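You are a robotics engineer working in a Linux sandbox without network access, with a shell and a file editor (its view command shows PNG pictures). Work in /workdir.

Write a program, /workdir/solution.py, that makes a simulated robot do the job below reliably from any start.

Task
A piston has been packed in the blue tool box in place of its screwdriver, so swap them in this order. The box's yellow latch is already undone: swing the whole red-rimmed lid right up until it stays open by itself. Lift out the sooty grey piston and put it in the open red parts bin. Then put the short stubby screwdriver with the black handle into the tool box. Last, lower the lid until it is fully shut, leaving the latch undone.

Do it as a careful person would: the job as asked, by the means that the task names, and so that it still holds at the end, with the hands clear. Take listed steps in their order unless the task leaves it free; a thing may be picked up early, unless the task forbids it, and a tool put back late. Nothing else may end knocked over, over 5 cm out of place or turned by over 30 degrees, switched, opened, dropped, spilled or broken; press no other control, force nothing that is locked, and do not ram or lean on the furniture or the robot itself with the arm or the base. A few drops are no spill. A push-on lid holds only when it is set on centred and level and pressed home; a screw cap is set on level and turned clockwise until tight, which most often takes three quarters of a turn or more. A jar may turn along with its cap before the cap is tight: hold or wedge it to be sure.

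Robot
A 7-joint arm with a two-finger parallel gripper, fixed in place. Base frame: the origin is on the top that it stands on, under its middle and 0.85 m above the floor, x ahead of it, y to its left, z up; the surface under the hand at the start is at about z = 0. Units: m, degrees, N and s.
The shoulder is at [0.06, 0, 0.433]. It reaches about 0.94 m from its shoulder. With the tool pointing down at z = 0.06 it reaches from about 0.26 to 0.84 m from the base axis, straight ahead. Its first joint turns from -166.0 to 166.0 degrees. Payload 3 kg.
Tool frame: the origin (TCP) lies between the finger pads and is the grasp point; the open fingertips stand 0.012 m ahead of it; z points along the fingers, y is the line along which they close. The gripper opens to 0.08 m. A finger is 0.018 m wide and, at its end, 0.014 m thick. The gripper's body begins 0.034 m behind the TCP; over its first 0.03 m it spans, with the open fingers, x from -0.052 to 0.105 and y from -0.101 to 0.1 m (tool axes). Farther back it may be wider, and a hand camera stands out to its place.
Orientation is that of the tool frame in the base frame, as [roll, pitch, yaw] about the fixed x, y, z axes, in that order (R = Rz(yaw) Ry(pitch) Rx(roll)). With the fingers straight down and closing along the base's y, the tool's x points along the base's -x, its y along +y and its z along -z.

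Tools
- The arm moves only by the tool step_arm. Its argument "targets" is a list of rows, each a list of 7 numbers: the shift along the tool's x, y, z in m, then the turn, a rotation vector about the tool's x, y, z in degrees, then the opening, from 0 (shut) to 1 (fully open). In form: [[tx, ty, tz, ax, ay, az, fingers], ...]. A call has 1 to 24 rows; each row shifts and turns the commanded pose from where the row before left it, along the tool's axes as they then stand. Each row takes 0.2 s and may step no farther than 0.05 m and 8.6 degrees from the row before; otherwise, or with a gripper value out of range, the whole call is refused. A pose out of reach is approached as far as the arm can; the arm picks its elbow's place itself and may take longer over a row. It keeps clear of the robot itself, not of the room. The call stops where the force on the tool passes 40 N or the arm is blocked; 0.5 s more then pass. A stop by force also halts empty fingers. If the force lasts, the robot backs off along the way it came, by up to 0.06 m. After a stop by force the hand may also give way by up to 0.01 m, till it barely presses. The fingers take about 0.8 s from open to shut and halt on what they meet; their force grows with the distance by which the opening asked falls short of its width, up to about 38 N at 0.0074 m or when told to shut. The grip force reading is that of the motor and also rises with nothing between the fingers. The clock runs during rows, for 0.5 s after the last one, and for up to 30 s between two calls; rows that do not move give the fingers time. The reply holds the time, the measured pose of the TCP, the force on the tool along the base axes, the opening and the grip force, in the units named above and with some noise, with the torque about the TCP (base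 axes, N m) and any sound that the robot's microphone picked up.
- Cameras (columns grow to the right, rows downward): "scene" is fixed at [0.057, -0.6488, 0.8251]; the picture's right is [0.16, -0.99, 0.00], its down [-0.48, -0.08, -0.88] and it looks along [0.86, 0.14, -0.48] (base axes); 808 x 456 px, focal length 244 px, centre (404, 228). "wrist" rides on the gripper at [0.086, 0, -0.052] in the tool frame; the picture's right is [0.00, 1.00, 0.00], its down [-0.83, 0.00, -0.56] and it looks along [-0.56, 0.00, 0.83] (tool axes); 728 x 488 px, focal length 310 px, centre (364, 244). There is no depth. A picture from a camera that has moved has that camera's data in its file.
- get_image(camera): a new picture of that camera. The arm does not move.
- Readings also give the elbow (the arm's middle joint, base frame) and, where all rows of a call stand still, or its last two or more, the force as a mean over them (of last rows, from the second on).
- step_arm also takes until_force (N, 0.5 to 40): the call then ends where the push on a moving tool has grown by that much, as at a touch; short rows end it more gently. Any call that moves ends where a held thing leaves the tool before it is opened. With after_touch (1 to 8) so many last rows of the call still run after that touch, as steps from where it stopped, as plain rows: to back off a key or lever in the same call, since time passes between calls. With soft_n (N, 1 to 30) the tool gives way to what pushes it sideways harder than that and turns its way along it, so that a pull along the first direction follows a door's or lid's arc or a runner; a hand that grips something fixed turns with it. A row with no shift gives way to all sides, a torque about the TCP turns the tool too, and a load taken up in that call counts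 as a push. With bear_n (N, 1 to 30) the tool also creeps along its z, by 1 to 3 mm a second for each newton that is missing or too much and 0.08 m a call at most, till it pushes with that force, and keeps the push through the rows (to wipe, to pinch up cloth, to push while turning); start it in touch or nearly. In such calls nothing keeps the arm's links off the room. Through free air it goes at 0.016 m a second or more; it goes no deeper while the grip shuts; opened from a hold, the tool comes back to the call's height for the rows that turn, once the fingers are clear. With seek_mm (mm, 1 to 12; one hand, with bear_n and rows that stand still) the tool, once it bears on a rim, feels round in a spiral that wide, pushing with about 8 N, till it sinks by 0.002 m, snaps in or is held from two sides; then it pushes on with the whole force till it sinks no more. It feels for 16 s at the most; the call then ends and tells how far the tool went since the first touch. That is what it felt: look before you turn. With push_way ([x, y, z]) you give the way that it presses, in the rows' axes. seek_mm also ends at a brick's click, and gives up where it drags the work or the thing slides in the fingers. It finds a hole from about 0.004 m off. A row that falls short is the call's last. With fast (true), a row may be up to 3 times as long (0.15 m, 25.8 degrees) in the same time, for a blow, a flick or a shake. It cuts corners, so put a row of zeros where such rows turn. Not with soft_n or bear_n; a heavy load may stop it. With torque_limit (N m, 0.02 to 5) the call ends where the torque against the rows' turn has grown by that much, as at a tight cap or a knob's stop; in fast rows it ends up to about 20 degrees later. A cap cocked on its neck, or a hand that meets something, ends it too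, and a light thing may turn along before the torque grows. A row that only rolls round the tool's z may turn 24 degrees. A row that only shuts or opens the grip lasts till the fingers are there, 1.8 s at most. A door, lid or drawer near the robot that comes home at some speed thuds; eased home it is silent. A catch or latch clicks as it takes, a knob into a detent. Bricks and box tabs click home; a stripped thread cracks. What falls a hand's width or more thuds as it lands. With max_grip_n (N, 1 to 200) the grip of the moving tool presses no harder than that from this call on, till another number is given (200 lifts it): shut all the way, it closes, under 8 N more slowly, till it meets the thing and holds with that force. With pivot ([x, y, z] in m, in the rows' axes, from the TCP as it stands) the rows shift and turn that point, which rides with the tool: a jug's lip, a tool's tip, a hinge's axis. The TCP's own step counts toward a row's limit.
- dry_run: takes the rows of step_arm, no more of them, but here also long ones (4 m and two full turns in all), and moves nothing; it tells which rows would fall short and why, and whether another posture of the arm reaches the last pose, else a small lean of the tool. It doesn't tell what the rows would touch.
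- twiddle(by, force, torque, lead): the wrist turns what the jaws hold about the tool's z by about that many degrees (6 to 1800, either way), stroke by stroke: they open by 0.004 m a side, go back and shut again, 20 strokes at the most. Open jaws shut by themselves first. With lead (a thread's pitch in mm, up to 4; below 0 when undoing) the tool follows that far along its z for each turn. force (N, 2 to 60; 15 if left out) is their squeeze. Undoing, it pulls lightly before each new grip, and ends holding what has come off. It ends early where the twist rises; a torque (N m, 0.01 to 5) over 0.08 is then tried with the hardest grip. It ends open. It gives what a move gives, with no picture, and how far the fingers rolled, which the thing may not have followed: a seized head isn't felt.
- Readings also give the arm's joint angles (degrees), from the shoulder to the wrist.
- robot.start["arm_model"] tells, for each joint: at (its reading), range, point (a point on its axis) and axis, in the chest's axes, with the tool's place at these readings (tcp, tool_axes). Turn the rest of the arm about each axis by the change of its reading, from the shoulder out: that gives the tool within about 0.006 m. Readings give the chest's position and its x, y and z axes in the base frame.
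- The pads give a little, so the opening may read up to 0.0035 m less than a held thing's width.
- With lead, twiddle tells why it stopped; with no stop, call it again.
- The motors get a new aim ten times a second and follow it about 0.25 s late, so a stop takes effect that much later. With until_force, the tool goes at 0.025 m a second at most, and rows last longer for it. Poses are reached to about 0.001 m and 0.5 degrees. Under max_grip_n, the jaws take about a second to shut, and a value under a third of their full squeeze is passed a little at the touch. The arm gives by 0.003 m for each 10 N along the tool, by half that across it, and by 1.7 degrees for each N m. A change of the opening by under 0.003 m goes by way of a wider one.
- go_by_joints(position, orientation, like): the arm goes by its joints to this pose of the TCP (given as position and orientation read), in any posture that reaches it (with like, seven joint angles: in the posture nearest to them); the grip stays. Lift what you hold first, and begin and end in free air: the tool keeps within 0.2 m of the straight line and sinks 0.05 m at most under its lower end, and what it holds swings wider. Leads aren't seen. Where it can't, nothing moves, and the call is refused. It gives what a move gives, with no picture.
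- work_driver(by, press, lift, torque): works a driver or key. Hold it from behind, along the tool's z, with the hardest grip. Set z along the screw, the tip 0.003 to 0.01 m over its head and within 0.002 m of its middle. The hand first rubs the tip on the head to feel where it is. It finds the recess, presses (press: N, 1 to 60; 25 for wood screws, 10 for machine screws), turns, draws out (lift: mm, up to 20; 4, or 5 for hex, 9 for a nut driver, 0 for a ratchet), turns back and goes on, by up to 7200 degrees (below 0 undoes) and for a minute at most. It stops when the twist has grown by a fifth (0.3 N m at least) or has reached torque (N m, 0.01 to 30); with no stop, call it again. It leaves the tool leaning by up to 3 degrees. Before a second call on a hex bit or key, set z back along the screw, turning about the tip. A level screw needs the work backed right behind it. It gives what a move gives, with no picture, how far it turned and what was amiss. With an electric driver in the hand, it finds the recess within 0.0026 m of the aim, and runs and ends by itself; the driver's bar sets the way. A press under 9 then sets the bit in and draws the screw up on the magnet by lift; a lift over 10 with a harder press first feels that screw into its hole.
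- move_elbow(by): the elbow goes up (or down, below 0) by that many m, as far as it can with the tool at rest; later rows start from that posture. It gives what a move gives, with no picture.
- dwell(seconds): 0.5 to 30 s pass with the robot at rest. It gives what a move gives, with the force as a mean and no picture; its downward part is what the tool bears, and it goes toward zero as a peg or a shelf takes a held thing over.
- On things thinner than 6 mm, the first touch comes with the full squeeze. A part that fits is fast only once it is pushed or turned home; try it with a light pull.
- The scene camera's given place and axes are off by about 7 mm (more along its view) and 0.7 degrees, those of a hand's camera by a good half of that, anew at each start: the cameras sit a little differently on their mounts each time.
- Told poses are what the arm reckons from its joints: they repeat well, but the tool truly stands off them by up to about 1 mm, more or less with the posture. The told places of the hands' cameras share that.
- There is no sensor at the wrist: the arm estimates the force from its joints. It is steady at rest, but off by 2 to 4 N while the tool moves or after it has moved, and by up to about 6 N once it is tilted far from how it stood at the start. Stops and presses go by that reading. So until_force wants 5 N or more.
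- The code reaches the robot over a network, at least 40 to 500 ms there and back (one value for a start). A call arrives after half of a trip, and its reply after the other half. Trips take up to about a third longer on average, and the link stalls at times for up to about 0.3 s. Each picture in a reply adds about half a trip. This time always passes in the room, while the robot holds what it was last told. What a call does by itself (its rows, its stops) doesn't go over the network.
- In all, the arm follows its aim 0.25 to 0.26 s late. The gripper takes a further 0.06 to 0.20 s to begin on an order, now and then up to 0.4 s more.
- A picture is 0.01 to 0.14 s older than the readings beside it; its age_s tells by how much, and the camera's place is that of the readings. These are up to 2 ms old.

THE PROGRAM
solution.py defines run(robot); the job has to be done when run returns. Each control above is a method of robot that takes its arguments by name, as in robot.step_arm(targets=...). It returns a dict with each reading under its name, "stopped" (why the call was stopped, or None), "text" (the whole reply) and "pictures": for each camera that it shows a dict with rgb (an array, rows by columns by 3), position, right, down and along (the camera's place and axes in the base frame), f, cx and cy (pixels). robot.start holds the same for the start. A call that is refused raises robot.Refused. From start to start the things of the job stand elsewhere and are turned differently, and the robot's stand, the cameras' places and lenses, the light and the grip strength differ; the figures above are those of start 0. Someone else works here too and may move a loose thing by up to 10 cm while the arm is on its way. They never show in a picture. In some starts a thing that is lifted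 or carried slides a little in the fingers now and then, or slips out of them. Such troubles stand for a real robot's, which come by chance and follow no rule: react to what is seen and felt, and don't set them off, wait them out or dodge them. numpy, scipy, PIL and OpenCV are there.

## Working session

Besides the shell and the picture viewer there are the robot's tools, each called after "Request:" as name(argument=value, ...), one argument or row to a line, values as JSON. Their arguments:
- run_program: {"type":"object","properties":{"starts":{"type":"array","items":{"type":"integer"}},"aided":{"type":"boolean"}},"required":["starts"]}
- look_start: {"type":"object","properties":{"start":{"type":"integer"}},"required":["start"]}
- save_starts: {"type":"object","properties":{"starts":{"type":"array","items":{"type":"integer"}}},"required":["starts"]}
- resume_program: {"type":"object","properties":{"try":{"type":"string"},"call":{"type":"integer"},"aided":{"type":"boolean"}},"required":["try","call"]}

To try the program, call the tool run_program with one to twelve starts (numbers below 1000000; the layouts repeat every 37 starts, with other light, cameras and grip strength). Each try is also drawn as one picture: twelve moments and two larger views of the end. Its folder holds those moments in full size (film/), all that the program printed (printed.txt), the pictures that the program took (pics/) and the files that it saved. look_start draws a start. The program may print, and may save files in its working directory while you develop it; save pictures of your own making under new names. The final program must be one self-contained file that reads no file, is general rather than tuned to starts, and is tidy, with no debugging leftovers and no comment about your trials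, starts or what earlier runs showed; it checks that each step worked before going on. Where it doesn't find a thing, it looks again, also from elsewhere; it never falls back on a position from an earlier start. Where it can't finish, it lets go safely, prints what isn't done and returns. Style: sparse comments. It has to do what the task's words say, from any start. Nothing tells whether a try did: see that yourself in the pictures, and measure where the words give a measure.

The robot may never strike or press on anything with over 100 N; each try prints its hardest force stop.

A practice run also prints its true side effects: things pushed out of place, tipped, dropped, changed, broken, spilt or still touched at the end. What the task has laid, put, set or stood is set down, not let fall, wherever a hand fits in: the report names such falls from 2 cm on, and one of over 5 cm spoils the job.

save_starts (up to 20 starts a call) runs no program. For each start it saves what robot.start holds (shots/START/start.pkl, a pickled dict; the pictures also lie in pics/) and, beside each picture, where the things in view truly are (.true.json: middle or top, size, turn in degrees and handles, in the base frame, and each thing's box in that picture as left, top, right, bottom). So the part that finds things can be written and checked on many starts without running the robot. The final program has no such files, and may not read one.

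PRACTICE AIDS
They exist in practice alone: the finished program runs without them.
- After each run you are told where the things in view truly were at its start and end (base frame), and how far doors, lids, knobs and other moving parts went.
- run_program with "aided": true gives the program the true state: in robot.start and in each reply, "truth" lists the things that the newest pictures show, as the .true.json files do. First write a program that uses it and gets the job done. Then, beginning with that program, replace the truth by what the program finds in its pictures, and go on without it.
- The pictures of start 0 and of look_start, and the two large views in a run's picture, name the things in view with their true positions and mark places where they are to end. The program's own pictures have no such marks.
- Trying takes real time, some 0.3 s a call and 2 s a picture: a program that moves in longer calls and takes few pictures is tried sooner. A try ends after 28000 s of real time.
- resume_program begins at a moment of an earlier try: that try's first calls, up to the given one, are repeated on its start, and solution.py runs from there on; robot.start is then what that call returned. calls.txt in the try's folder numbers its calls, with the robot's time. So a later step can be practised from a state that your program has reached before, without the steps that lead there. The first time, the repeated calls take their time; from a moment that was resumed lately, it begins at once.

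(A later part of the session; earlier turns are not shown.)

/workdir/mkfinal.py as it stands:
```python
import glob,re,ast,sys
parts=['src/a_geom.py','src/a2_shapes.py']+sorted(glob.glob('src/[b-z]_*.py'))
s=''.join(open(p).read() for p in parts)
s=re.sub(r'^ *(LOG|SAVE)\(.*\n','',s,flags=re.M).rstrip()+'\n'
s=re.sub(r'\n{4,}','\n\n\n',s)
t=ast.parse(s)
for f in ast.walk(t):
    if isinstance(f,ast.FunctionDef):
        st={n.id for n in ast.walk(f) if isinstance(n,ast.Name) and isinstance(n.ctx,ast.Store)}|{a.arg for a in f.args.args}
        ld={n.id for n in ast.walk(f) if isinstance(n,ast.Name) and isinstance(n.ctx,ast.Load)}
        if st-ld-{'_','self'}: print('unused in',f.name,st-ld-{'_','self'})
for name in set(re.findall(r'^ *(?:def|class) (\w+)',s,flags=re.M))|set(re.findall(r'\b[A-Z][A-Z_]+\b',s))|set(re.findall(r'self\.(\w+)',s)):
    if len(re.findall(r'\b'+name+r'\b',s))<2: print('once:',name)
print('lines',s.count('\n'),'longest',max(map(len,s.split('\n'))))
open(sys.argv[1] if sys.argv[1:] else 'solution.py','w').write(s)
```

```bash
cd /workdir && grep -vE 'drift|  way' runs/048_start1066/log.txt | awk '/look 11/{f=1} /look 16/{f=0} f' | cut -c1-150; grep -n -E '^(4[0-9]|5[0-2]) ' runs/048_start1066/calls.txt | cut -d: -f2 | tr '\n' ';'; echo; awk '/look 16/{f=1} /look 20/{f=0} f' runs/048_start215/log.txt | grep -E '^[0-9]' | cut -c1-130
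```

```text
100 look 11 0.3811 -0.3945 0.1742 50.2
100    truth sooty piston [0.384, -0.393, 0.028] -46.0 0
100    truth stubby screwdriver [0.586, -0.687, 0.016] 23.0 0
100   grey piston 0.3816 -0.3952 0.0275 18.3 0.85 | 0.3819 -0.3973 0.0240 57.0 0.80 |
100 pick piston 0.0005 0.0000 0.0000 0.0000 0.3816 -0.3952 0.0275 18.3
109 lowered 0.0004 0.0007 0.0002 -0.4000 1.7 2.9
111 gripped 0.0000 0.0006 -0.0000 0.0092 0.0052 -0.0000 -1.0000 0.2000 1.6 3.2
111 SETBACK the fingers closed on nothing
117 elbow 0.0000 0.1008
119 look 12 0.3718 -0.4036 0.3004 44.2
119    truth sooty piston [0.36, -0.336, 0.028] -47.0 0
119    truth stubby screwdriver [0.586, -0.687, 0.016] 23.0 0
119 open 1.1 0.9417
119 box 0.3865 -0.3897 0.0000 -45.8 100.0
121 look 13 0.4254 -0.3525 0.3037 43.9
121    truth sooty piston [0.36, -0.336, 0.028] -47.0 0
121    truth stubby screwdriver [0.586, -0.687, 0.016] 23.0 0
121   grey piston 0.3587 -0.3363 0.0275 18.3 0.91 | 0.3612 -0.3282 0.0240 61.8 0.69 | 0.1249 -0.3511 0.0200 132.9 0.40 |
124 look 14 0.4118 -0.3063 0.3037 28.9
124    truth sooty piston [0.36, -0.336, 0.028] -47.0 0
124    truth stubby screwdriver [0.586, -0.687, 0.016] 23.0 0
124   grey piston 0.3590 -0.3371 0.0275 -32.7 0.95 | 0.3536 -0.3430 0.0240 -135.6 0.67 |
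124   search 0.9825 0.0000 -15.7 0.7380 -0.3678 0.0423 -145.3 13.1 -12.7
124   search 4.7 0.0000 23.7 0.3599 -0.3385 0.0403 30.2 19.7 5.0
124   search 5.1 0.0000 23.4 0.3645 -0.3451 0.0400 37.3 18.7 5.3
139 elbow 23.7 3.6
140 elbow 23.7 11.2
142 elbow 23.7 22.8
142 look 15 0.3615 -0.3446 0.1768 30.0
142    truth sooty piston [0.36, -0.336, 0.028] -47.0 0
142    truth stubby screwdriver [0.586, -0.687, 0.016] 23.0 0
142   grey piston 0.3582 -0.3375 0.0275 -5.4 0.82 | 0.3636 -0.3379 0.0240 64.8 0.67 |
142 pick piston -0.0007 -0.0004 0.0000 0.0000 0.3582 -0.3375 0.0275 -5.4
151 lowered 0.0008 -0.0001 -0.0012 -2.3 0.0000 2.5
153 gripped 0.0436 0.0025 0.0000 0.0165 -0.1012 0.0000 -0.9949 0.2000 -2.6 9.6
155   search 0.4037 0.0000 0.0000 0.7433 -0.3884 0.0479 -147.7 6.6 -8.5
155   carry 3.9 12 12 12 14 14 14 14 14 14 14 8 8 8 8 8 8 11 11 12 18 18 18 18 18 14 18
163 elbow 0.0000 10.1
164 elbow 0.0000 0.1013
168 elbow 0.0000 -0.3991
171 elbow 0.0000 -1.9
174 elbow 0.0000 -1.5
178 elbow 0.0000 -1.4
40 106.8 s step_arm;41 109.2 s step_arm;42 110.8 s step_arm;43 112.0 s step_arm;44 115.4 s step_arm;45 117.2 s go_by_joints;46 119.0 s step_arm;47 119.2 s get_image;48 121.1 s step_arm;49 121.2 s get_image;50 123.6 s step_arm;51 123.7 s get_image;52 135.9 s step_arm;
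234 look 16 0.5429 -0.6857 0.1779 -96.1
234    truth stubby screwdriver [0.586, -0.687, 0.016] 27.0 0
234   grey screwdriver 0.5871 -0.6881 0.0165 38.1 0.68 |
234 pick screwdriver 0.0013 -0.0002 0.0000 12.1 0.5871 -0.6881 0.0165 38.1
243 lowered -0.0006 -0.0001 0.0002 -0.8000 0.8000 -0.2000
243 RAKE 15.3 -0.0700 0.0700
245 STOP clock: 245.4
253   way 40.8 0.3040
256 elbow 0.0000 -4.9
257 elbow 0.0000 0.6551
267 elbow 0.0000 18.2
269 elbow 0.0000 0.0867
269 look 17 0.5484 -0.6404 0.3041 128.9
269    truth sooty piston [0.75, -0.369, 0.028] 112.0 0
269    truth stubby screwdriver [0.574, -0.664, 0.017] 42.0 78
269   grey screwdriver 0.5741 -0.6640 0.0165 34.4 0.72 | 0.3005 -0.5278 0.0165 -132.3 0.34 | 0.3468 -0.5873 0.0165 9.7 0.32 |
269   search 22.9 0.6280 31.5 0.5693 -0.6608 0.0222 179.2 -9.1 -39.1
269   search 23.5 0.6841 36.6 0.5698 -0.6558 0.0213 -179.9 -6.0 -44.8
269   search 20.8 1.7 30.1 0.6126 -0.6332 0.0239 -167.8 -11.9 -39.3
269   search 1.8 0.0000 -0.0000 0.5465 -0.6832 0.0342 -93.8 -28.6 -8.5
269   way 2.4 0.3040
290 elbow -0.0000 -24.0
291 elbow -0.0000 -12.9
292 elbow -0.0000 -1.1
292 look 18 0.5441 -0.6745 0.1701 -93.9
292    truth stubby screwdriver [0.574, -0.664, 0.017] 42.0 78
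292   grey screwdriver 0.5741 -0.6681 0.0165 8.0 0.51 |
292   way 2.4 0.3040
298 elbow 0.0000 -0.7974
298 look 19 0.4987 -0.6548 0.3045 -168.9
298    truth stubby screwdriver [0.574, -0.664, 0.017] 42.0 78
298   grey screwdriver 0.5741 -0.6643 0.0165 35.9 0.72 | 0.4753 -0.4877 0.0165 57.9 0.36 | 0.5013 -0.4478 0.0165 -134.2 0.31 |
298   search 21.4 0.8942 37.0 0.5694 -0.6613 0.0235 1.7 -9.3 -37.9
298   search 22.0 1.1 34.7 0.5727 -0.6554 0.0222 -0.9359 -7.6 -37.5
298   search 19.8 1.6 32.7 0.6134 -0.6308 0.0231 10.8 -10.7 -38.5
298   search 2.6 0.0000 0.0000 0.5480 -0.6861 0.0403 -85.8 -30.9 -6.9
298   way 2.4 0.3040
314 elbow 0.0000 1.2
```

```bash
cd /workdir && cp -r src src_bak4 && python mkfinal.py && grep -n -E 'LOG|SAVE|pickle|open\(|truth|print\(' solution.py; grep -n '#' solution.py | cut -c1-150; awk 'length>124' solution.py | wc -l; sed -n '/def views_round_box/,/def sightings/p' solution.py; python -c "import solution"
```

```text
once: CC_STAT_AREA
once: BORDER_REPLICATE
once: TM_CCOEFF_NORMED
once: MORPH_ELLIPSE
once: INTER_LINEAR
lines 1628 longest 129
590:    def footprint(x, y):
678:        def footprint(x, y):
1627:            print(f"Stopped because {trouble}. Not done: " + "; ".join(name for name, _ in steps[number:]) + ".")
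26:# ---------------------------------------------------------------- geometry
100:# ---------------------------------------------------------------- the arm
142:        # Below zero the pose is out of reach; from one on it is comfortable.
146:# ---------------------------------------------------------------- shapes of the things, in m
162:# The box's y points from the latch to the hinge, the bin's from its low front to its back.
287:# ---------------------------------------------------------------- pictures
404:# ---------------------------------------------------------------- finding things
674:        # It is brown inside, which shows when it stands on its crown.
695:# ---------------------------------------------------------------- room for the arm
764:# Balls round the wrist and forearm: offsets along the wrist's axis and the forearm, and the radius.
768:HEADROOM = 0.605  # a shelf hangs over the bench
807:        # The box stands at the bench's front edge, and the floor beyond may look like bench.
865:# ---------------------------------------------------------------- choosing poses
948:            # Its ends can be gripped well off the axis, but one of them is hollow.
954:        # The screwdriver only fits into the box with its tip away from the hand camera.
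1077:    drift = np.resize([10, -10], len(sweep) - 2)  # the elbow strays a little while the arm moves
1086:        # What slips out may bounce, and rolls mostly along the line on which the fingers close.
1108:# ---------------------------------------------------------------- the job
1127:    # -- what is known
1145:    # -- moving
1175:        # The elbow is swung low down, because rising or sinking past the shoulder's height may reverse it.
1203:    # -- looking
1340:    # -- the lid
1367:    # -- picking up and setting down
1392:            # A thing that was found again where this look missed it is merely hidden from here.
1421:        # A thing that has slid in the fingers touches down early, so a stop alone is no reason to go back.
1581:    # -- the steps
5
    def views_round_box(self, near):
        """Finds the box near that place and sets the camera's mount by pictures of the bench around it."""
        for _ in range(2):
            if not 0.3 < norm(near) < 0.7:
                return None
            view = self.look_from(flat(0, 0, heading(near)) @ pose((norm(near), 0, 0.32), hand_axes(0, 22 * Y)))
            box = find_shut_box(view, 0.44)
            if box is None:
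                return None
            near, aimed = at(box), near
            if norm(near - aimed) < 0.1:
                break
        ahead = flat(0, 0, heading(near))
        views = [view] + [self.look_from(T) for T in (ahead @ pose((0.68, 0.08, LOOKOUT_HEIGHT), hand_axes(0, 12 * Y)),
                                                      ahead @ pose((0.75, -0.02, LOOKOUT_HEIGHT), hand_axes(90, -12 * X)),
                                                      box @ BOX_LOOKOUT)]
        self.mount = find_mount(views, near)
        for view in views:
            view.remount(self.mount)
        self.box = find_shut_box(views[-1])
        return None if self.box is None else views

    def survey(self):
        guess = at(find_shut_box(View(self.robot.start["pictures"]["scene"]), -1))
        for near in [guess, 0.88 * guess, *(turn(bearing * Z) @ X / 2 for bearing in (0, -20, -40, 20, -60, 40))]:
            try:
                views = self.views_round_box(near)
            except Setback:
                continue
            if views:
                break
        else:
            raise Failed("the tool box was not found")
        blockers = [self.lid_hull(), apply(self.box, BOX_HULL)]
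        self.bench, self.clutter = Bench(views, self.box, blockers), Clutter(at(self.box))
        for view in views:
            self.clutter.carve(view, self.bench.bare(view))
        guess = find_bin(views, at(self.box), blockers)
        self.see_bin(apply(self.box, TOUR[1]) if guess is None else at(guess))
        hints = self.sightings(DRIVER, views, at(self.box), 0.58)
        self.last_seen = {PISTON: at(self.box), DRIVER: at(hints[0][0]) if hints else apply(self.box, TOUR[0])}

    def see_bin(self, near):
        blockers = [self.lid_hull(), apply(self.box, BOX_HULL)]
        for point in [near, *apply(self.box, TOUR)]:
            views = [self.look_at(point)]
            guess = find_bin(views, point, blockers, self.bin)
            if guess is not None:
                aside = at(guess) + 0.1 * unit(at(self.box) - at(guess)) * (norm(at(guess) - point) < 0.06)
                found = find_bin(views + [self.look_at(aside)], point, blockers, guess)
                if found is not None:
                    self.bin = found
                    return
        raise Failed("the parts bin was not found")

    def see_box(self):
        """Finds the box afresh, and whether its lid is open or shut."""
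        for aside in ((0, 0, 0), (0, 0, 0), (0.08, -0.03, 0), (-0.08, -0.03, 0), (0, -0.08, 0), (0, 0, 0)):
            view = self.look_from(self.box @ shifted(BOX_LOOKOUT, aside))
            opened = find_open_box([view], at(self.box))
            found = find_shut_box(view) if opened is None else opened
            if found is not None:
                moved = norm(at(found) - at(self.box))
                self.box, self.lid = found, LID_OPEN * (opened is not None)
                if moved < 0.02:
                    return
        raise Failed("the tool box was not seen with its lid right open or shut")

    def sightings(self, thing, views, near, half):
```

Request:
run_program(
  starts=[250,251,253,254,255,256,257,258,259,260,261,262],
)

```text
start 250: the program ran to its end; ended at 289 s after 110 calls; force stops 0; side effects: none; picture: runs/049_start250/film.png
truly, at the start (base frame, m): tool box lid middle [0.55, 0.004, 0.096], turned to -0.0 degrees (shut 0.0, open 100.0); stubby screwdriver middle [0.732, -0.017, 0.017], turned 5.0 degrees; yellow latch middle [0.529, -0.093, 0.102], turned to 79.8 degrees (shut 0.0, open 80.0); clear organiser cover middle [0.551, 0.004, 0.118], turned to -0.0 degrees (shut 0.0, open 85.0); left red clip middle [0.574, -0.066, 0.104], turned to -0.0 degrees (shut 0.0, open 80.0); right red clip middle [0.624, -0.066, 0.104], turned to -0.0 degrees (shut 0.0, open 80.0); blue tool box middle [0.55, 0.0, 0.044], turned 0.0 degrees
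truly, at the end (base frame, m): tool box lid middle [0.547, 0.008, 0.096], turned to -0.0 degrees (shut 0.0, open 100.0); clear organiser cover middle [0.549, 0.008, 0.118], turned to -0.0 degrees (shut 0.0, open 85.0); left red clip middle [0.571, -0.062, 0.104], turned to 0.0 degrees (shut 0.0, open 80.0); yellow latch middle [0.526, -0.089, 0.102], turned to 79.9 degrees (shut 0.0, open 80.0); right red clip middle [0.621, -0.062, 0.104], turned to 0.0 degrees (shut 0.0, open 80.0); blue tool box middle [0.547, 0.004, 0.044], turned 0.0 degrees; new air filter middle [0.45, 0.15, 0.027], turned 4.0 degrees; open grease tin middle [0.59, 0.16, 0.018], turned 0.0 degrees; measuring jug middle [0.47, 0.3, 0.073], turned 20.0 degrees; parts bin middle [0.751, 0.205, 0.063], turned 4.0 degrees; new spark plug middle [0.28, 0.16, 0.044], turned 0.0 degrees; spark plug stand middle [0.28, 0.16, 0.011], turned 0.0 degrees
truly, parts that move: tool box lid turns from 0 (shut) to 100 (open) degrees: -0 at the start, -0 to 100 on the way, -0 at the end; yellow latch turns from 0 (shut) to 80 (open) degrees: 79.8 at the start, 79.3 to 80 on the way, 79.9 at the end; clear organiser cover turns from 0 (shut) to 85 (open) degrees: -0 at the start, -0 to 0.4 on the way, -0 at the end; left red clip turns from 0 (shut) to 80 (open) degrees: -0 at the start, -0 to 0.2 on the way, 0 at the end; right red clip turns from 0 (shut) to 80 (open) degrees: -0 at the start, -0 to 0.2 on the way, 0 at the end; kitchen scale tare button slides from 0 (shut) to 2 (open) mm: -0 at the start, -0 to -0 on the way, -0 at the end; degreaser bottle trigger turns from 0 (shut) to 20 (open) degrees: -0 at the start, -0 to -0 on the way, -0 at the end

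start 251: the program ran to its end; ended at 360 s after 130 calls; force stops 0; side effects: none; picture: runs/049_start251/film.png
truly, at the start (base frame, m): tool box lid middle [0.55, 0.004, 0.096], turned to -0.0 degrees (shut 0.0, open 100.0); stubby screwdriver middle [0.693, 0.166, 0.017], turned -173.0 degrees; degreaser bottle trigger middle [0.241, 0.29, 0.18], turned to -0.0 degrees (shut 0.0, open 20.0); degreaser bottle middle [0.27, 0.3, 0.112], turned 20.0 degrees; clear organiser cover middle [0.551, 0.004, 0.118], turned to -0.0 degrees (shut 0.0, open 85.0); new spark plug middle [0.28, 0.16, 0.044], turned 0.0 degrees; measuring jug middle [0.47, 0.3, 0.073], turned 20.0 degrees; new air filter middle [0.45, 0.15, 0.027], turned 4.0 degrees; bottom right small-parts cabinet drawer middle [0.196, 0.545, 0.449], slid to 0.0 (shut 0.0, open 0.125); third right small-parts cabinet drawer middle [0.196, 0.545, 0.522], slid to 0.0 (shut 0.0, open 0.125); spark plug stand middle [0.28, 0.16, 0.011], turned 0.0 degrees
truly, at the end (base frame, m): tool box lid middle [0.551, 0.005, 0.096], turned to -0.0 degrees (shut 0.0, open 100.0); clear organiser cover middle [0.553, 0.005, 0.118], turned to -0.0 degrees (shut 0.0, open 85.0); left red clip middle [0.575, -0.064, 0.104], turned to -0.0 degrees (shut 0.0, open 80.0); yellow latch middle [0.53, -0.091, 0.102], turned to 79.2 degrees (shut 0.0, open 80.0); right red clip middle [0.625, -0.064, 0.104], turned to -0.0 degrees (shut 0.0, open 80.0); blue tool box middle [0.551, 0.001, 0.044], turned 0.0 degrees; open grease tin middle [0.59, 0.16, 0.018], turned 0.0 degrees; new air filter middle [0.45, 0.15, 0.027], turned 4.0 degrees; measuring jug middle [0.47, 0.3, 0.073], turned 20.0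 degrees; new spark plug middle [0.28, 0.16, 0.044], turned 0.0 degrees; spark plug stand middle [0.28, 0.16, 0.011], turned 0.0 degrees
truly, parts that move: tool box lid turns from 0 (shut) to 100 (open) degrees: -0 at the start, -0 to 100 on the way, -0 at the end; degreaser bottle trigger turns from 0 (shut) to 20 (open) degrees: -0 at the start, -0 to -0 on the way, -0 at the end; clear organiser cover turns from 0 (shut) to 85 (open) degrees: -0 at the start, -0 to 0.4 on the way, -0 at the end; bottom right small-parts cabinet drawer slides from 0 (shut) to 125 (open) mm: 0 at the start, 0 to 0 on the way, 0 at the end; third right small-parts cabinet drawer slides from 0 (shut) to 125 (open) mm: 0 at the start, 0 to 0 on the way, 0 at the end; left red clip turns from 0 (shut) to 80 (open) degrees: -0 at the start, -0 to -0 on the way, -0 at the end; yellow latch turns from 0 (shut) to 80 (open) degrees: 79.8 at the start, 79.2 to 80 on the way, 79.2 at the end; right red clip turns from 0 (shut) to 80 (open) degrees: -0 at the start, -0 to -0 on the way, -0 at the end

start 253: the program ran to its end; ended at 335 s after 128 calls; force stops 0; side effects: none; picture: runs/049_start253/film.png
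truly, at the start (base frame, m): tool box lid middle [0.55, 0.004, 0.096], turned to -0.0 degrees (shut 0.0, open 100.0); stubby screwdriver middle [0.864, -0.033, 0.017], turned -124.0 degrees; degreaser bottle trigger middle [0.241, 0.29, 0.18], turned to -0.0 degrees (shut 0.0, open 20.0); clear organiser cover middle [0.551, 0.004, 0.118], turned to -0.0 degrees (shut 0.0, open 85.0); measuring jug middle [0.47, 0.3, 0.073], turned 20.0 degrees; lid middle [0.59, 0.51, 0.216], turned 10.0 degrees; new air filter middle [0.45, 0.15, 0.027], turned 4.0 degrees; degreaser bottle middle [0.27, 0.3, 0.112], turned 20.0 degrees; left red clip middle [0.574, -0.066, 0.104], turned to -0.0 degrees (shut 0.0, open 80.0)
truly, at the end (base frame, m): tool box lid middle [0.549, 0.003, 0.096], turned to -0.0 degrees (shut 0.0, open 100.0); clear organiser cover middle [0.55, 0.003, 0.118], turned to -0.0 degrees (shut 0.0, open 85.0); left red clip middle [0.573, -0.066, 0.104], turned to -0.0 degrees (shut 0.0, open 80.0); yellow latch middle [0.528, -0.094, 0.102], turned to 79.4 degrees (shut 0.0, open 80.0); right red clip middle [0.623, -0.067, 0.104], turned to 0.0 degrees (shut 0.0, open 80.0); blue tool box middle [0.549, -0.001, 0.044], turned 0.0 degrees; new air filter middle [0.45, 0.15, 0.027], turned 4.0 degrees; open grease tin middle [0.59, 0.16, 0.018], turned 0.0 degrees; measuring jug middle [0.47, 0.3, 0.073], turned 20.0 degrees; new spark plug middle [0.28, 0.16, 0.044], turned 0.0 degrees; parts bin middle [0.798, 0.207, 0.063], turned 14.0 degrees; spark plug stand middle [0.28, 0.16, 0.011], turned 0.0 degrees
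truly, parts that move: tool box lid turns from 0 (shut) to 100 (open) degrees: -0 at the start, -0 to 100 on the way, -0 at the end; degreaser bottle trigger turns from 0 (shut) to 20 (open) degrees: -0 at the start, -0 to -0 on the way, -0 at the end; clear organiser cover turns from 0 (shut) to 85 (open) degrees: -0 at the start, -0 to 0.4 on the way, -0 at the end; left red clip turns from 0 (shut) to 80 (open) degrees: -0 at the start, -0 to -0 on the way, -0 at the end; right red clip turns from 0 (shut) to 80 (open) degrees: -0 at the start, -0 to -0 on the way, 0 at the end; yellow latch turns from 0 (shut) to 80 (open) degrees: 79.8 at the start, 78.7 to 80 on the way, 79.4 at the end; kitchen scale tare button slides from 0 (shut) to 2 (open) mm: -0 at the start, -0 to -0 on the way, -0 at the end

start 254: the program ran to its end; ended at 683 s after 238 calls; force stops 0; side effects: none; picture: runs/049_start254/film.png
truly, at the start (base frame, m): tool box lid middle [0.45, 0.004, 0.096], turned to -0.0 degrees (shut 0.0, open 100.0); parts bin top [0.62, 0.27, 0.004], turned 0.0 degrees; stubby screwdriver middle [0.837, 0.111, 0.017], turned -116.0 degrees; clear organiser cover middle [0.451, 0.004, 0.118], turned to -0.0 degrees (shut 0.0, open 85.0); left red clip middle [0.474, -0.066, 0.104], turned to -0.0 degrees (shut 0.0, open 80.0); right red clip middle [0.524, -0.066, 0.104], turned to -0.0 degrees (shut 0.0, open 80.0); yellow latch middle [0.429, -0.093, 0.102], turned to 79.8 degrees (shut 0.0, open 80.0); blue tool box middle [0.45, 0.0, 0.044], turned 0.0 degrees; new air filter middle [0.35, 0.15, 0.027], turned 4.0 degrees; measuring jug middle [0.37, 0.3, 0.073], turned 20.0 degrees; open grease tin middle [0.49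, 0.16, 0.018], turned 0.0 degrees
truly, at the end (base frame, m): tool box lid middle [0.451, 0.005, 0.096], turned to -0.0 degrees (shut 0.0, open 100.0); sooty piston middle [0.582, 0.27, 0.024], turned -8.0 degrees; parts bin top [0.62, 0.271, 0.004], turned 0.0 degrees; clear organiser cover middle [0.452, 0.005, 0.118], turned to -0.0 degrees (shut 0.0, open 85.0); left red clip middle [0.475, -0.065, 0.104], turned to 0.0 degrees (shut 0.0, open 80.0); yellow latch middle [0.429, -0.092, 0.102], turned to 79.4 degrees (shut 0.0, open 80.0); right red clip middle [0.525, -0.065, 0.104], turned to 0.0 degrees (shut 0.0, open 80.0); blue tool box middle [0.451, 0.001, 0.044], turned 0.0 degrees; open grease tin middle [0.49, 0.16, 0.018], turned 0.0 degrees; new air filter middle [0.35, 0.15, 0.027], turned 4.0 degrees; measuring jug middle [0.37, 0.3, 0.073], turned 20.0 degrees; new spark plug middle [0.18, 0.16, 0.044], turned 0.0 degrees; parts bin middle [0.62, 0.271, 0.063], turned 0.0 degrees; spark plug stand middle [0.18, 0.16, 0.011], turned 0.0 degrees
truly, parts that move: tool box lid turns from 0 (shut) to 100 (open) degrees: -0 at the start, -0 to 100 on the way, -0 at the end; clear organiser cover turns from 0 (shut) to 85 (open) degrees: -0 at the start, -0 to 0.4 on the way, -0 at the end; left red clip turns from 0 (shut) to 80 (open) degrees: -0 at the start, -0 to -0 on the way, 0 at the end; right red clip turns from 0 (shut) to 80 (open) degrees: -0 at the start, -0 to -0 on the way, 0 at the end; yellow latch turns from 0 (shut) to 80 (open) degrees: 79.8 at the start, 78.3 to 80 on the way, 79.4 at the end; kitchen scale tare button slides from 0 (shut) to 2 (open) mm: -0 at the start, -0 to -0 on the way, -0 at the end; degreaser bottle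 trigger turns from 0 (shut) to 20 (open) degrees: -0 at the start, -0 to -0 on the way, -0 at the end

start 255: the program ran to its end; ended at 248 s after 123 calls; force stops 0; side effects: none; picture: runs/049_start255/film.png
truly, at the start (base frame, m): tool box lid middle [0.45, 0.004, 0.096], turned to -0.0 degrees (shut 0.0, open 100.0); parts bin top [0.62, 0.27, 0.004], turned 0.0 degrees; stubby screwdriver middle [0.798, 0.223, 0.017], turned -158.0 degrees; clear organiser cover middle [0.451, 0.004, 0.118], turned to -0.0 degrees (shut 0.0, open 85.0); right red clip middle [0.524, -0.066, 0.104], turned to -0.0 degrees (shut 0.0, open 80.0); left red clip middle [0.474, -0.066, 0.104], turned to -0.0 degrees (shut 0.0, open 80.0); open grease tin middle [0.49, 0.16, 0.018], turned 0.0 degrees; measuring jug middle [0.37, 0.3, 0.073], turned 20.0 degrees; lid middle [0.49, 0.51, 0.216], turned 10.0 degrees; parts bin middle [0.62, 0.27, 0.063], turned 0.0 degrees; lid middle [0.78, 0.41, 0.236], turned 10.0 degrees; yellow latch middle [0.429, -0.093, 0.102], turned to 79.8 degrees (shut 0.0, open 80.0); blue tool box middle [0.45, 0.0, 0.044], turned 0.0 degrees; new air filter middle [0.35, 0.15, 0.027], turned 4.0 degrees
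truly, at the end (base frame, m): tool box lid middle [0.453, 0.092, 0.156], turned to 100.0 degrees (shut 0.0, open 100.0); sooty piston middle [0.565, 0.131, 0.02], turned 72.0 degrees; stubby screwdriver middle [0.798, 0.223, 0.017], turned -158.0 degrees; blue tool box top [0.452, 0.004, 0.004], turned -1.0 degrees; right red clip middle [0.527, 0.111, 0.222], turned to -0.0 degrees (shut 0.0, open 80.0); left red clip middle [0.477, 0.112, 0.222], turned to -0.0 degrees (shut 0.0, open 80.0); yellow latch middle [0.432, 0.115, 0.25], turned to 80.0 degrees (shut 0.0, open 80.0); clear organiser cover middle [0.454, 0.114, 0.152], turned to 0.4 degrees (shut 0.0, open 85.0); blue tool box middle [0.452, 0.0, 0.044], turned -1.0 degrees; open grease tin middle [0.49, 0.16, 0.018], turned 0.0 degrees
truly, parts that move: tool box lid turns from 0 (shut) to 100 (open) degrees: -0 at the start, -0 to 100 on the way, 100 at the end; clear organiser cover turns from 0 (shut) to 85 (open) degrees: -0 at the start, -0 to 0.4 on the way, 0.4 at the end; right red clip turns from 0 (shut) to 80 (open) degrees: -0 at the start, -0 to -0 on the way, -0 at the end; left red clip turns from 0 (shut) to 80 (open) degrees: -0 at the start, -0 to -0 on the way, -0 at the end; yellow latch turns from 0 (shut) to 80 (open) degrees: 79.8 at the start, 79.4 to 80 on the way, 80 at the end; kitchen scale tare button slides from 0 (shut) to 2 (open) mm: -0 at the start, -0 to -0 on the way, -0 at the end; degreaser bottle trigger turns from 0 (shut) to 20 (open) degrees: -0 at the start, -0 to -0 on the way, -0 at the end
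Stopped because the piston was not found. Not done: put the piston into the parts bin; put the screwdriver into the tool box; shut the lid.

start 256: the program ran to its end; ended at 283 s after 111 calls; force stops 0; side effects: none; picture: runs/049_start256/film.png
truly, at the start (base frame, m): tool box lid middle [0.45, 0.004, 0.096], turned to -0.0 degrees (shut 0.0, open 100.0); stubby screwdriver middle [0.912, -0.092, 0.017], turned -28.0 degrees; yellow latch middle [0.429, -0.093, 0.102], turned to 79.8 degrees (shut 0.0, open 80.0); left red clip middle [0.474, -0.066, 0.104], turned to -0.0 degrees (shut 0.0, open 80.0); clear organiser cover middle [0.451, 0.004, 0.118], turned to -0.0 degrees (shut 0.0, open 85.0); right red clip middle [0.524, -0.066, 0.104], turned to -0.0 degrees (shut 0.0, open 80.0); blue tool box middle [0.45, 0.0, 0.044], turned 0.0 degrees
truly, at the end (base frame, m): tool box lid middle [0.446, 0.009, 0.096], turned to -0.0 degrees (shut 0.0, open 100.0); sooty piston middle [0.847, 0.148, 0.028], turned 40.0 degrees; clear organiser cover middle [0.447, 0.009, 0.118], turned to -0.0 degrees (shut 0.0, open 85.0); left red clip middle [0.47, -0.061, 0.104], turned to -0.0 degrees (shut 0.0, open 80.0); yellow latch middle [0.425, -0.088, 0.102], turned to 79.8 degrees (shut 0.0, open 80.0); right red clip middle [0.52, -0.061, 0.104], turned to -0.0 degrees (shut 0.0, open 80.0); blue tool box middle [0.446, 0.005, 0.044], turned 0.0 degrees; new air filter middle [0.35, 0.15, 0.027], turned 4.0 degrees; open grease tin middle [0.49, 0.16, 0.018], turned 0.0 degrees; measuring jug middle [0.37, 0.3, 0.073], turned 20.0 degrees; new spark plug middle [0.18, 0.16, 0.044], turned 0.0 degrees; spark plug stand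 middle [0.18, 0.16, 0.011], turned 0.0 degrees
truly, parts that move: tool box lid turns from 0 (shut) to 100 (open) degrees: -0 at the start, -0 to 100 on the way, -0 at the end; yellow latch turns from 0 (shut) to 80 (open) degrees: 79.8 at the start, 79.4 to 80 on the way, 79.8 at the end; left red clip turns from 0 (shut) to 80 (open) degrees: -0 at the start, -0 to -0 on the way, -0 at the end; clear organiser cover turns from 0 (shut) to 85 (open) degrees: -0 at the start, -0 to 0.4 on the way, -0 at the end; right red clip turns from 0 (shut) to 80 (open) degrees: -0 at the start, -0 to -0 on the way, -0 at the end; degreaser bottle trigger turns from 0 (shut) to 20 (open) degrees: -0 at the start, -0 to -0 on the way, -0 at the end; kitchen scale tare button slides from 0 (shut) to 2 (open) mm: -0 at the start, -0 to -0 on the way, -0 at the end

start 257: the program ran to its end; ended at 333 s after 127 calls; force stops 0; side effects: none; picture: runs/049_start257/film.png
truly, at the start (base frame, m): tool box lid middle [0.55, 0.004, 0.096], turned to -0.0 degrees (shut 0.0, open 100.0); parts bin top [0.769, 0.233, 0.004], turned 178.0 degrees; stubby screwdriver middle [0.769, 0.023, 0.017], turned 1.0 degrees; clear organiser cover middle [0.551, 0.004, 0.118], turned to -0.0 degrees (shut 0.0, open 85.0); yellow latch middle [0.529, -0.093, 0.102], turned to 79.8 degrees (shut 0.0, open 80.0); left red clip middle [0.574, -0.066, 0.104], turned to -0.0 degrees (shut 0.0, open 80.0); right red clip middle [0.624, -0.066, 0.104], turned to -0.0 degrees (shut 0.0, open 80.0); blue tool box middle [0.55, 0.0, 0.044], turned 0.0 degrees; new air filter middle [0.45, 0.15, 0.027], turned 4.0 degrees
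truly, at the end (base frame, m): tool box lid middle [0.548, 0.0, 0.096], turned to -0.0 degrees (shut 0.0, open 100.0); sooty piston middle [0.815, 0.28, 0.028], turned 99.0 degrees; parts bin top [0.769, 0.233, 0.004], turned 177.0 degrees; clear organiser cover middle [0.549, 0.0, 0.118], turned to -0.0 degrees (shut 0.0, open 85.0); left red clip middle [0.572, -0.069, 0.104], turned to 0.0 degrees (shut 0.0, open 80.0); yellow latch middle [0.527, -0.096, 0.101], turned to 78.3 degrees (shut 0.0, open 80.0); right red clip middle [0.622, -0.07, 0.104], turned to -0.0 degrees (shut 0.0, open 80.0); blue tool box middle [0.548, -0.003, 0.044], turned 0.0 degrees; new air filter middle [0.45, 0.15, 0.027], turned 4.0 degrees; open grease tin middle [0.59, 0.16, 0.018], turned 0.0 degrees; measuring jug middle [0.47, 0.3, 0.073], turned 20.0 degrees; new spark plug middle [0.28, 0.16, 0.044], turned 0.0 degrees; parts bin middle [0.769, 0.233, 0.063], turned 177.0 degrees; spark plug stand middle [0.28, 0.16, 0.011], turned 0.0 degrees
truly, parts that move: tool box lid turns from 0 (shut) to 100 (open) degrees: -0 at the start, -0 to 100 on the way, -0 at the end; clear organiser cover turns from 0 (shut) to 85 (open) degrees: -0 at the start, -0 to 0.4 on the way, -0 at the end; yellow latch turns from 0 (shut) to 80 (open) degrees: 79.8 at the start, 77.2 to 79.8 on the way, 78.3 at the end; left red clip turns from 0 (shut) to 80 (open) degrees: -0 at the start, -0 to -0 on the way, 0 at the end; right red clip turns from 0 (shut) to 80 (open) degrees: -0 at the start, -0 to -0 on the way, -0 at the end; degreaser bottle trigger turns from 0 (shut) to 20 (open) degrees: -0 at the start, -0 to -0 on the way, -0 at the end; kitchen scale tare button slides from 0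 (shut) to 2 (open) mm: -0 at the start, -0 to -0 on the way, -0 at the end

start 258: the program ran to its end; ended at 305 s after 119 calls; force stops 0; side effects: none; picture: runs/049_start258/film.png
truly, at the start (base frame, m): tool box lid middle [0.55, 0.004, 0.096], turned to -0.0 degrees (shut 0.0, open 100.0); stubby screwdriver middle [0.805, 0.087, 0.017], turned -1.0 degrees; degreaser bottle trigger middle [0.241, 0.29, 0.18], turned to -0.0 degrees (shut 0.0, open 20.0); degreaser bottle middle [0.27, 0.3, 0.112], turned 20.0 degrees; lid middle [0.59, 0.51, 0.216], turned 10.0 degrees; measuring jug middle [0.47, 0.3, 0.073], turned 20.0 degrees; bottom right small-parts cabinet drawer middle [0.196, 0.545, 0.449], slid to 0.0 (shut 0.0, open 0.125); third right small-parts cabinet drawer middle [0.196, 0.545, 0.522], slid to 0.0 (shut 0.0, open 0.125); kitchen scale tare button middle [0.405, 0.404, 0.019], slid to -0.0 (shut 0.0, open 0.002); second right small-parts cabinet drawer middle [0.196, 0.545, 0.595], slid to 0.0 (shut 0.0, open 0.125); bottom third small-parts cabinet drawer middle [0.099, 0.545, 0.449], slid to 0.0 (shut 0.0, open 0.125); motor oil bottle middle [0.59, 0.51, 0.112], turned 10.0 degrees; ultrasonic bath plug middle [0.25, 0.618, 0.16], turned 0.0 degrees; new spark plug middle [0.28, 0.16, 0.044], turned 0.0 degrees; new air filter middle [0.45, 0.15, 0.027], turned 4.0 degrees; kitchen scale middle [0.35, 0.49, 0.009], turned 0.0 degrees
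truly, at the end (base frame, m): tool box lid middle [0.549, 0.007, 0.096], turned to -0.0 degrees (shut 0.0, open 100.0); sooty piston middle [0.767, 0.305, 0.028], turned 94.0 degrees; parts bin top [0.723, 0.264, 0.004], turned -179.0 degrees; clear organiser cover middle [0.55, 0.007, 0.118], turned to -0.0 degrees (shut 0.0, open 85.0); left red clip middle [0.573, -0.063, 0.104], turned to -0.0 degrees (shut 0.0, open 80.0); yellow latch middle [0.529, -0.09, 0.102], turned to 79.5 degrees (shut 0.0, open 80.0); right red clip middle [0.623, -0.062, 0.104], turned to -0.0 degrees (shut 0.0, open 80.0); blue tool box middle [0.549, 0.003, 0.044], turned 0.0 degrees; new air filter middle [0.45, 0.15, 0.027], turned 4.0 degrees; open grease tin middle [0.59, 0.16, 0.018], turned 0.0 degrees; measuring jug middle [0.47, 0.3, 0.073], turned 20.0 degrees; new spark plug middle [0.28, 0.16, 0.044], turned 0.0 degrees; parts bin middle [0.723, 0.264, 0.063], turned -179.0 degrees; spark plug stand middle [0.28, 0.16, 0.011], turned 0.0 degrees
truly, parts that move: tool box lid turns from 0 (shut) to 100 (open) degrees: -0 at the start, -0 to 100 on the way, -0 at the end; degreaser bottle trigger turns from 0 (shut) to 20 (open) degrees: -0 at the start, -0 to -0 on the way, -0 at the end; bottom right small-parts cabinet drawer slides from 0 (shut) to 125 (open) mm: 0 at the start, 0 to 0 on the way, 0 at the end; third right small-parts cabinet drawer slides from 0 (shut) to 125 (open) mm: 0 at the start, 0 to 0 on the way, 0 at the end; kitchen scale tare button slides from 0 (shut) to 2 (open) mm: -0 at the start, -0 to -0 on the way, -0 at the end; second right small-parts cabinet drawer slides from 0 (shut) to 125 (open) mm: 0 at the start, 0 to 0 on the way, 0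 at the end; bottom third small-parts cabinet drawer slides from 0 (shut) to 125 (open) mm: 0 at the start, 0 to 0 on the way, 0 at the end; clear organiser cover turns from 0 (shut) to 85 (open) degrees: -0 at the start, -0 to 0.4 on the way, -0 at the end

start 259: the program ran to its end; ended at 549 s after 206 calls; force stops 0; side effects: none; picture: runs/049_start259/film.png
truly, at the start (base frame, m): tool box lid middle [0.45, 0.004, 0.096], turned to -0.0 degrees (shut 0.0, open 100.0); parts bin top [0.749, 0.263, 0.004], turned -87.0 degrees; stubby screwdriver middle [0.865, 0.122, 0.017], turned 158.0 degrees; clear organiser cover middle [0.451, 0.004, 0.118], turned to -0.0 degrees (shut 0.0, open 85.0); left red clip middle [0.474, -0.066, 0.104], turned to -0.0 degrees (shut 0.0, open 80.0); right red clip middle [0.524, -0.066, 0.104], turned to -0.0 degrees (shut 0.0, open 80.0); yellow latch middle [0.429, -0.093, 0.102], turned to 79.8 degrees (shut 0.0, open 80.0); blue tool box middle [0.45, 0.0, 0.044], turned 0.0 degrees; open grease tin middle [0.49, 0.16, 0.018], turned 0.0 degrees; new air filter middle [0.35, 0.15, 0.027], turned 4.0 degrees
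truly, at the end (base frame, m): tool box lid middle [0.445, 0.012, 0.096], turned to -0.0 degrees (shut 0.0, open 100.0); sooty piston middle [0.699, 0.305, 0.024], turned 94.0 degrees; clear organiser cover middle [0.446, 0.012, 0.118], turned to -0.0 degrees (shut 0.0, open 85.0); left red clip middle [0.468, -0.057, 0.104], turned to 0.0 degrees (shut 0.0, open 80.0); yellow latch middle [0.422, -0.084, 0.102], turned to 79.8 degrees (shut 0.0, open 80.0); right red clip middle [0.518, -0.058, 0.104], turned to 0.0 degrees (shut 0.0, open 80.0); blue tool box middle [0.445, 0.009, 0.044], turned -1.0 degrees; new air filter middle [0.35, 0.15, 0.027], turned 4.0 degrees; open grease tin middle [0.49, 0.16, 0.018], turned 0.0 degrees; measuring jug middle [0.37, 0.3, 0.073], turned 20.0 degrees; new spark plug middle [0.18, 0.16, 0.044], turned 0.0 degrees; spark plug stand middle [0.18, 0.16, 0.011], turned 0.0 degrees
truly, parts that move: tool box lid turns from 0 (shut) to 100 (open) degrees: -0 at the start, -0 to 100 on the way, -0 at the end; clear organiser cover turns from 0 (shut) to 85 (open) degrees: -0 at the start, -0 to 0.4 on the way, -0 at the end; left red clip turns from 0 (shut) to 80 (open) degrees: -0 at the start, -0 to -0 on the way, 0 at the end; right red clip turns from 0 (shut) to 80 (open) degrees: -0 at the start, -0 to -0 on the way, 0 at the end; yellow latch turns from 0 (shut) to 80 (open) degrees: 79.8 at the start, 79.2 to 80 on the way, 79.8 at the end; kitchen scale tare button slides from 0 (shut) to 2 (open) mm: -0 at the start, -0 to -0 on the way, -0 at the end; degreaser bottle trigger turns from 0 (shut) to 20 (open) degrees: -0 at the start, -0 to -0 on the way, -0 at the end; ultrasonic bath power button slides from 0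 (shut) to 2 (open) mm: -0 at the start, -0 to -0 on the way, -0 at the end

start 260: the program ran to its end; ended at 350 s after 149 calls; force stops 0; side effects: tool box was pushed out of place; picture: runs/049_start260/film.png
truly, at the start (base frame, m): tool box lid middle [0.55, 0.004, 0.096], turned to -0.0 degrees (shut 0.0, open 100.0); parts bin top [0.815, 0.221, 0.004], turned -73.0 degrees; stubby screwdriver middle [0.814, -0.039, 0.017], turned -97.0 degrees; yellow latch middle [0.529, -0.093, 0.102], turned to 79.8 degrees (shut 0.0, open 80.0); left red clip middle [0.574, -0.066, 0.104], turned to -0.0 degrees (shut 0.0, open 80.0)
truly, at the end (base frame, m): tool box lid middle [0.706, -0.006, 0.096], turned to -0.0 degrees (shut 0.0, open 100.0); sooty piston middle [0.789, 0.287, 0.028], turned -160.0 degrees; stubby screwdriver middle [0.814, -0.036, 0.017], turned -118.0 degrees; clear organiser cover middle [0.707, -0.005, 0.118], turned to -0.0 degrees (shut 0.0, open 85.0); left red clip middle [0.771, -0.039, 0.104], turned to 0.0 degrees (shut 0.0, open 80.0); right red clip middle [0.807, -0.005, 0.104], turned to 0.0 degrees (shut 0.0, open 80.0); yellow latch middle [0.756, -0.088, 0.092], turned to 54.2 degrees (shut 0.0, open 80.0); blue tool box middle [0.708, -0.009, 0.044], turned 44.0 degrees; open grease tin middle [0.59, 0.16, 0.018], turned 0.0 degrees; parts bin middle [0.821, 0.246, 0.063], turned -83.0 degrees; new air filter middle [0.45, 0.15, 0.027], turned 4.0 degrees
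truly, parts that move: tool box lid turns from 0 (shut) to 100 (open) degrees: -0 at the start, -0 to 100 on the way, -0 at the end; yellow latch turns from 0 (shut) to 80 (open) degrees: 79.8 at the start, 54.2 to 79.8 on the way, 54.2 at the end; left red clip turns from 0 (shut) to 80 (open) degrees: -0 at the start, -0 to 0.1 on the way, 0 at the end; clear organiser cover turns from 0 (shut) to 85 (open) degrees: -0 at the start, -0 to 0.4 on the way, -0 at the end; right red clip turns from 0 (shut) to 80 (open) degrees: -0 at the start, -0 to 0.1 on the way, 0 at the end; degreaser bottle trigger turns from 0 (shut) to 20 (open) degrees: -0 at the start, -0 to -0 on the way, -0 at the end; kitchen scale tare button slides from 0 (shut) to 2 (open) mm: -0 at the start, -0 to -0 on the way, -0 at the end
Stopped because the lid would not stay where it was put. Not done: put the screwdriver into the tool box; shut the lid.

start 261: the program ran to its end; ended at 342 s after 134 calls; force stops 0; side effects: none; picture: runs/049_start261/film.png
truly, at the start (base frame, m): tool box lid middle [0.6, 0.004, 0.096], turned to -0.0 degrees (shut 0.0, open 100.0); stubby screwdriver middle [0.798, 0.079, 0.017], turned 139.0 degrees; clear organiser cover middle [0.601, 0.004, 0.118], turned to -0.0 degrees (shut 0.0, open 85.0); yellow latch middle [0.579, -0.093, 0.102], turned to 79.8 degrees (shut 0.0, open 80.0); left red clip middle [0.624, -0.066, 0.104], turned to -0.0 degrees (shut 0.0, open 80.0); right red clip middle [0.674, -0.066, 0.104], turned to -0.0 degrees (shut 0.0, open 80.0); new spark plug middle [0.33, 0.16, 0.044], turned 0.0 degrees; blue tool box middle [0.6, 0.0, 0.044], turned 0.0 degrees; new air filter middle [0.5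, 0.15, 0.027], turned 4.0 degrees; spark plug stand middle [0.33, 0.16, 0.011], turned 0.0 degrees
truly, at the end (base frame, m): tool box lid middle [0.596, 0.0, 0.096], turned to -0.0 degrees (shut 0.0, open 100.0); sooty piston middle [0.725, 0.222, 0.028], turned -79.0 degrees; parts bin top [0.77, 0.27, 0.004], turned 0.0 degrees; clear organiser cover middle [0.597, 0.0, 0.118], turned to -0.0 degrees (shut 0.0, open 85.0); left red clip middle [0.62, -0.07, 0.104], turned to -0.0 degrees (shut 0.0, open 80.0); yellow latch middle [0.575, -0.097, 0.102], turned to 78.6 degrees (shut 0.0, open 80.0); right red clip middle [0.67, -0.07, 0.104], turned to -0.0 degrees (shut 0.0, open 80.0); blue tool box middle [0.596, -0.004, 0.044], turned 0.0 degrees; new air filter middle [0.5, 0.15, 0.027], turned 4.0 degrees; open grease tin middle [0.64, 0.16, 0.018], turned 0.0 degrees; measuring jug middle [0.52, 0.3, 0.073], turned 20.0 degrees; new spark plug middle [0.33, 0.16, 0.044], turned 0.0 degrees; parts bin middle [0.77, 0.27, 0.063], turned 0.0 degrees; spark plug stand middle [0.33, 0.16, 0.011], turned 0.0 degrees
truly, parts that move: tool box lid turns from 0 (shut) to 100 (open) degrees: -0 at the start, -0 to 100 on the way, -0 at the end; clear organiser cover turns from 0 (shut) to 85 (open) degrees: -0 at the start, -0 to 0.4 on the way, -0 at the end; yellow latch turns from 0 (shut) to 80 (open) degrees: 79.8 at the start, 76.8 to 79.8 on the way, 78.6 at the end; left red clip turns from 0 (shut) to 80 (open) degrees: -0 at the start, -0 to -0 on the way, -0 at the end; right red clip turns from 0 (shut) to 80 (open) degrees: -0 at the start, -0 to -0 on the way, -0 at the end; kitchen scale tare button slides from 0 (shut) to 2 (open) mm: -0 at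 the start, -0 to -0 on the way, -0 at the end

start 262: the program ran to its end; ended at 224 s after 95 calls; force stops 0; side effects: none; picture: runs/049_start262/film.png
truly, at the start (base frame, m): tool box lid middle [0.55, 0.004, 0.096], turned to -0.0 degrees (shut 0.0, open 100.0); stubby screwdriver middle [0.798, -0.068, 0.017], turned 113.0 degrees; clear organiser cover middle [0.551, 0.004, 0.118], turned to -0.0 degrees (shut 0.0, open 85.0); left red clip middle [0.574, -0.066, 0.104], turned to -0.0 degrees (shut 0.0, open 80.0); yellow latch middle [0.529, -0.093, 0.102], turned to 79.8 degrees (shut 0.0, open 80.0); right red clip middle [0.624, -0.066, 0.104], turned to -0.0 degrees (shut 0.0, open 80.0); degreaser bottle trigger middle [0.241, 0.29, 0.18], turned to -0.0 degrees (shut 0.0, open 20.0); new air filter middle [0.45, 0.15, 0.027], turned 4.0 degrees; blue tool box middle [0.55, 0.0, 0.044], turned 0.0 degrees; measuring jug middle [0.47, 0.3, 0.073], turned 20.0 degrees; open grease tin middle [0.59, 0.16, 0.018], turned 0.0 degrees; new spark plug middle [0.28, 0.16, 0.044], turned 0.0 degrees
truly, at the end (base frame, m): tool box lid middle [0.546, 0.007, 0.096], turned to -0.0 degrees (shut 0.0, open 100.0); sooty piston middle [0.682, 0.251, 0.028], turned -89.0 degrees; parts bin top [0.72, 0.27, 0.004], turned 0.0 degrees; clear organiser cover middle [0.547, 0.007, 0.118], turned to -0.0 degrees (shut 0.0, open 85.0); left red clip middle [0.568, -0.063, 0.104], turned to -0.0 degrees (shut 0.0, open 80.0); yellow latch middle [0.522, -0.089, 0.102], turned to 79.5 degrees (shut 0.0, open 80.0); right red clip middle [0.618, -0.065, 0.104], turned to -0.0 degrees (shut 0.0, open 80.0); blue tool box middle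 [0.546, 0.003, 0.044], turned -2.0 degrees; new air filter middle [0.45, 0.15, 0.027], turned 4.0 degrees; open grease tin middle [0.59, 0.16, 0.018], turned 0.0 degrees; measuring jug middle [0.47, 0.3, 0.073], turned 20.0 degrees; new spark plug middle [0.28, 0.16, 0.044], turned 0.0 degrees; parts bin middle [0.72, 0.27, 0.063], turned 0.0 degrees; spark plug stand middle [0.28, 0.16, 0.011], turned 0.0 degrees; degreaser bottle trigger middle [0.241, 0.29, 0.18], turned to -0.0 degrees (shut 0.0, open 20.0)
truly, parts that move: tool box lid turns from 0 (shut) to 100 (open) degrees: -0 at the start, -0 to 100 on the way, -0 at the end; clear organiser cover turns from 0 (shut) to 85 (open) degrees: -0 at the start, -0 to 0.4 on the way, -0 at the end; left red clip turns from 0 (shut) to 80 (open) degrees: -0 at the start, -0 to -0 on the way, -0 at the end; yellow latch turns from 0 (shut) to 80 (open) degrees: 79.8 at the start, 78 to 80 on the way, 79.5 at the end; right red clip turns from 0 (shut) to 80 (open) degrees: -0 at the start, -0 to -0 on the way, -0 at the end; degreaser bottle trigger turns from 0 (shut) to 20 (open) degrees: -0 at the start, -0 to -0 on the way, -0 at the end; kitchen scale tare button slides from 0 (shut) to 2 (open) mm: -0 at the start, -0 to -0 on the way, -0 at the end
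```

```bash
cd /workdir; ls runs/049_start260/pics | head -60 | tr '\n' ' '; ls runs/049_start255/pics | grep -c png
```

```text
000_scene.json 000_scene.png 000_wrist.json 000_wrist.png 005_wrist.json 005_wrist.png 008_wrist.json 008_wrist.png 012_wrist.json 012_wrist.png 014_wrist.json 014_wrist.png 018_wrist.json 018_wrist.png 020_wrist.json 020_wrist.png 023_wrist.json 023_wrist.png 026_wrist.json 026_wrist.png 037_wrist.json 037_wrist.png 040_wrist.json 040_wrist.png 046_wrist.json 046_wrist.png 060_wrist.json 060_wrist.png 062_wrist.json 062_wrist.png 065_wrist.json 065_wrist.png 068_wrist.json 068_wrist.png 070_wrist.json 070_wrist.png 073_wrist.json 073_wrist.png 086_wrist.json 086_wrist.png 091_wrist.json 091_wrist.png 108_wrist.json 108_wrist.png 112_wrist.json 112_wrist.png 114_wrist.json 114_wrist.png 118_wrist.json 118_wrist.png 130_wrist.json 130_wrist.png 134_wrist.json 134_wrist.png 136_wrist.json 136_wrist.png 139_wrist.json 139_wrist.png 147_wrist.json 147_wrist.png 42
```

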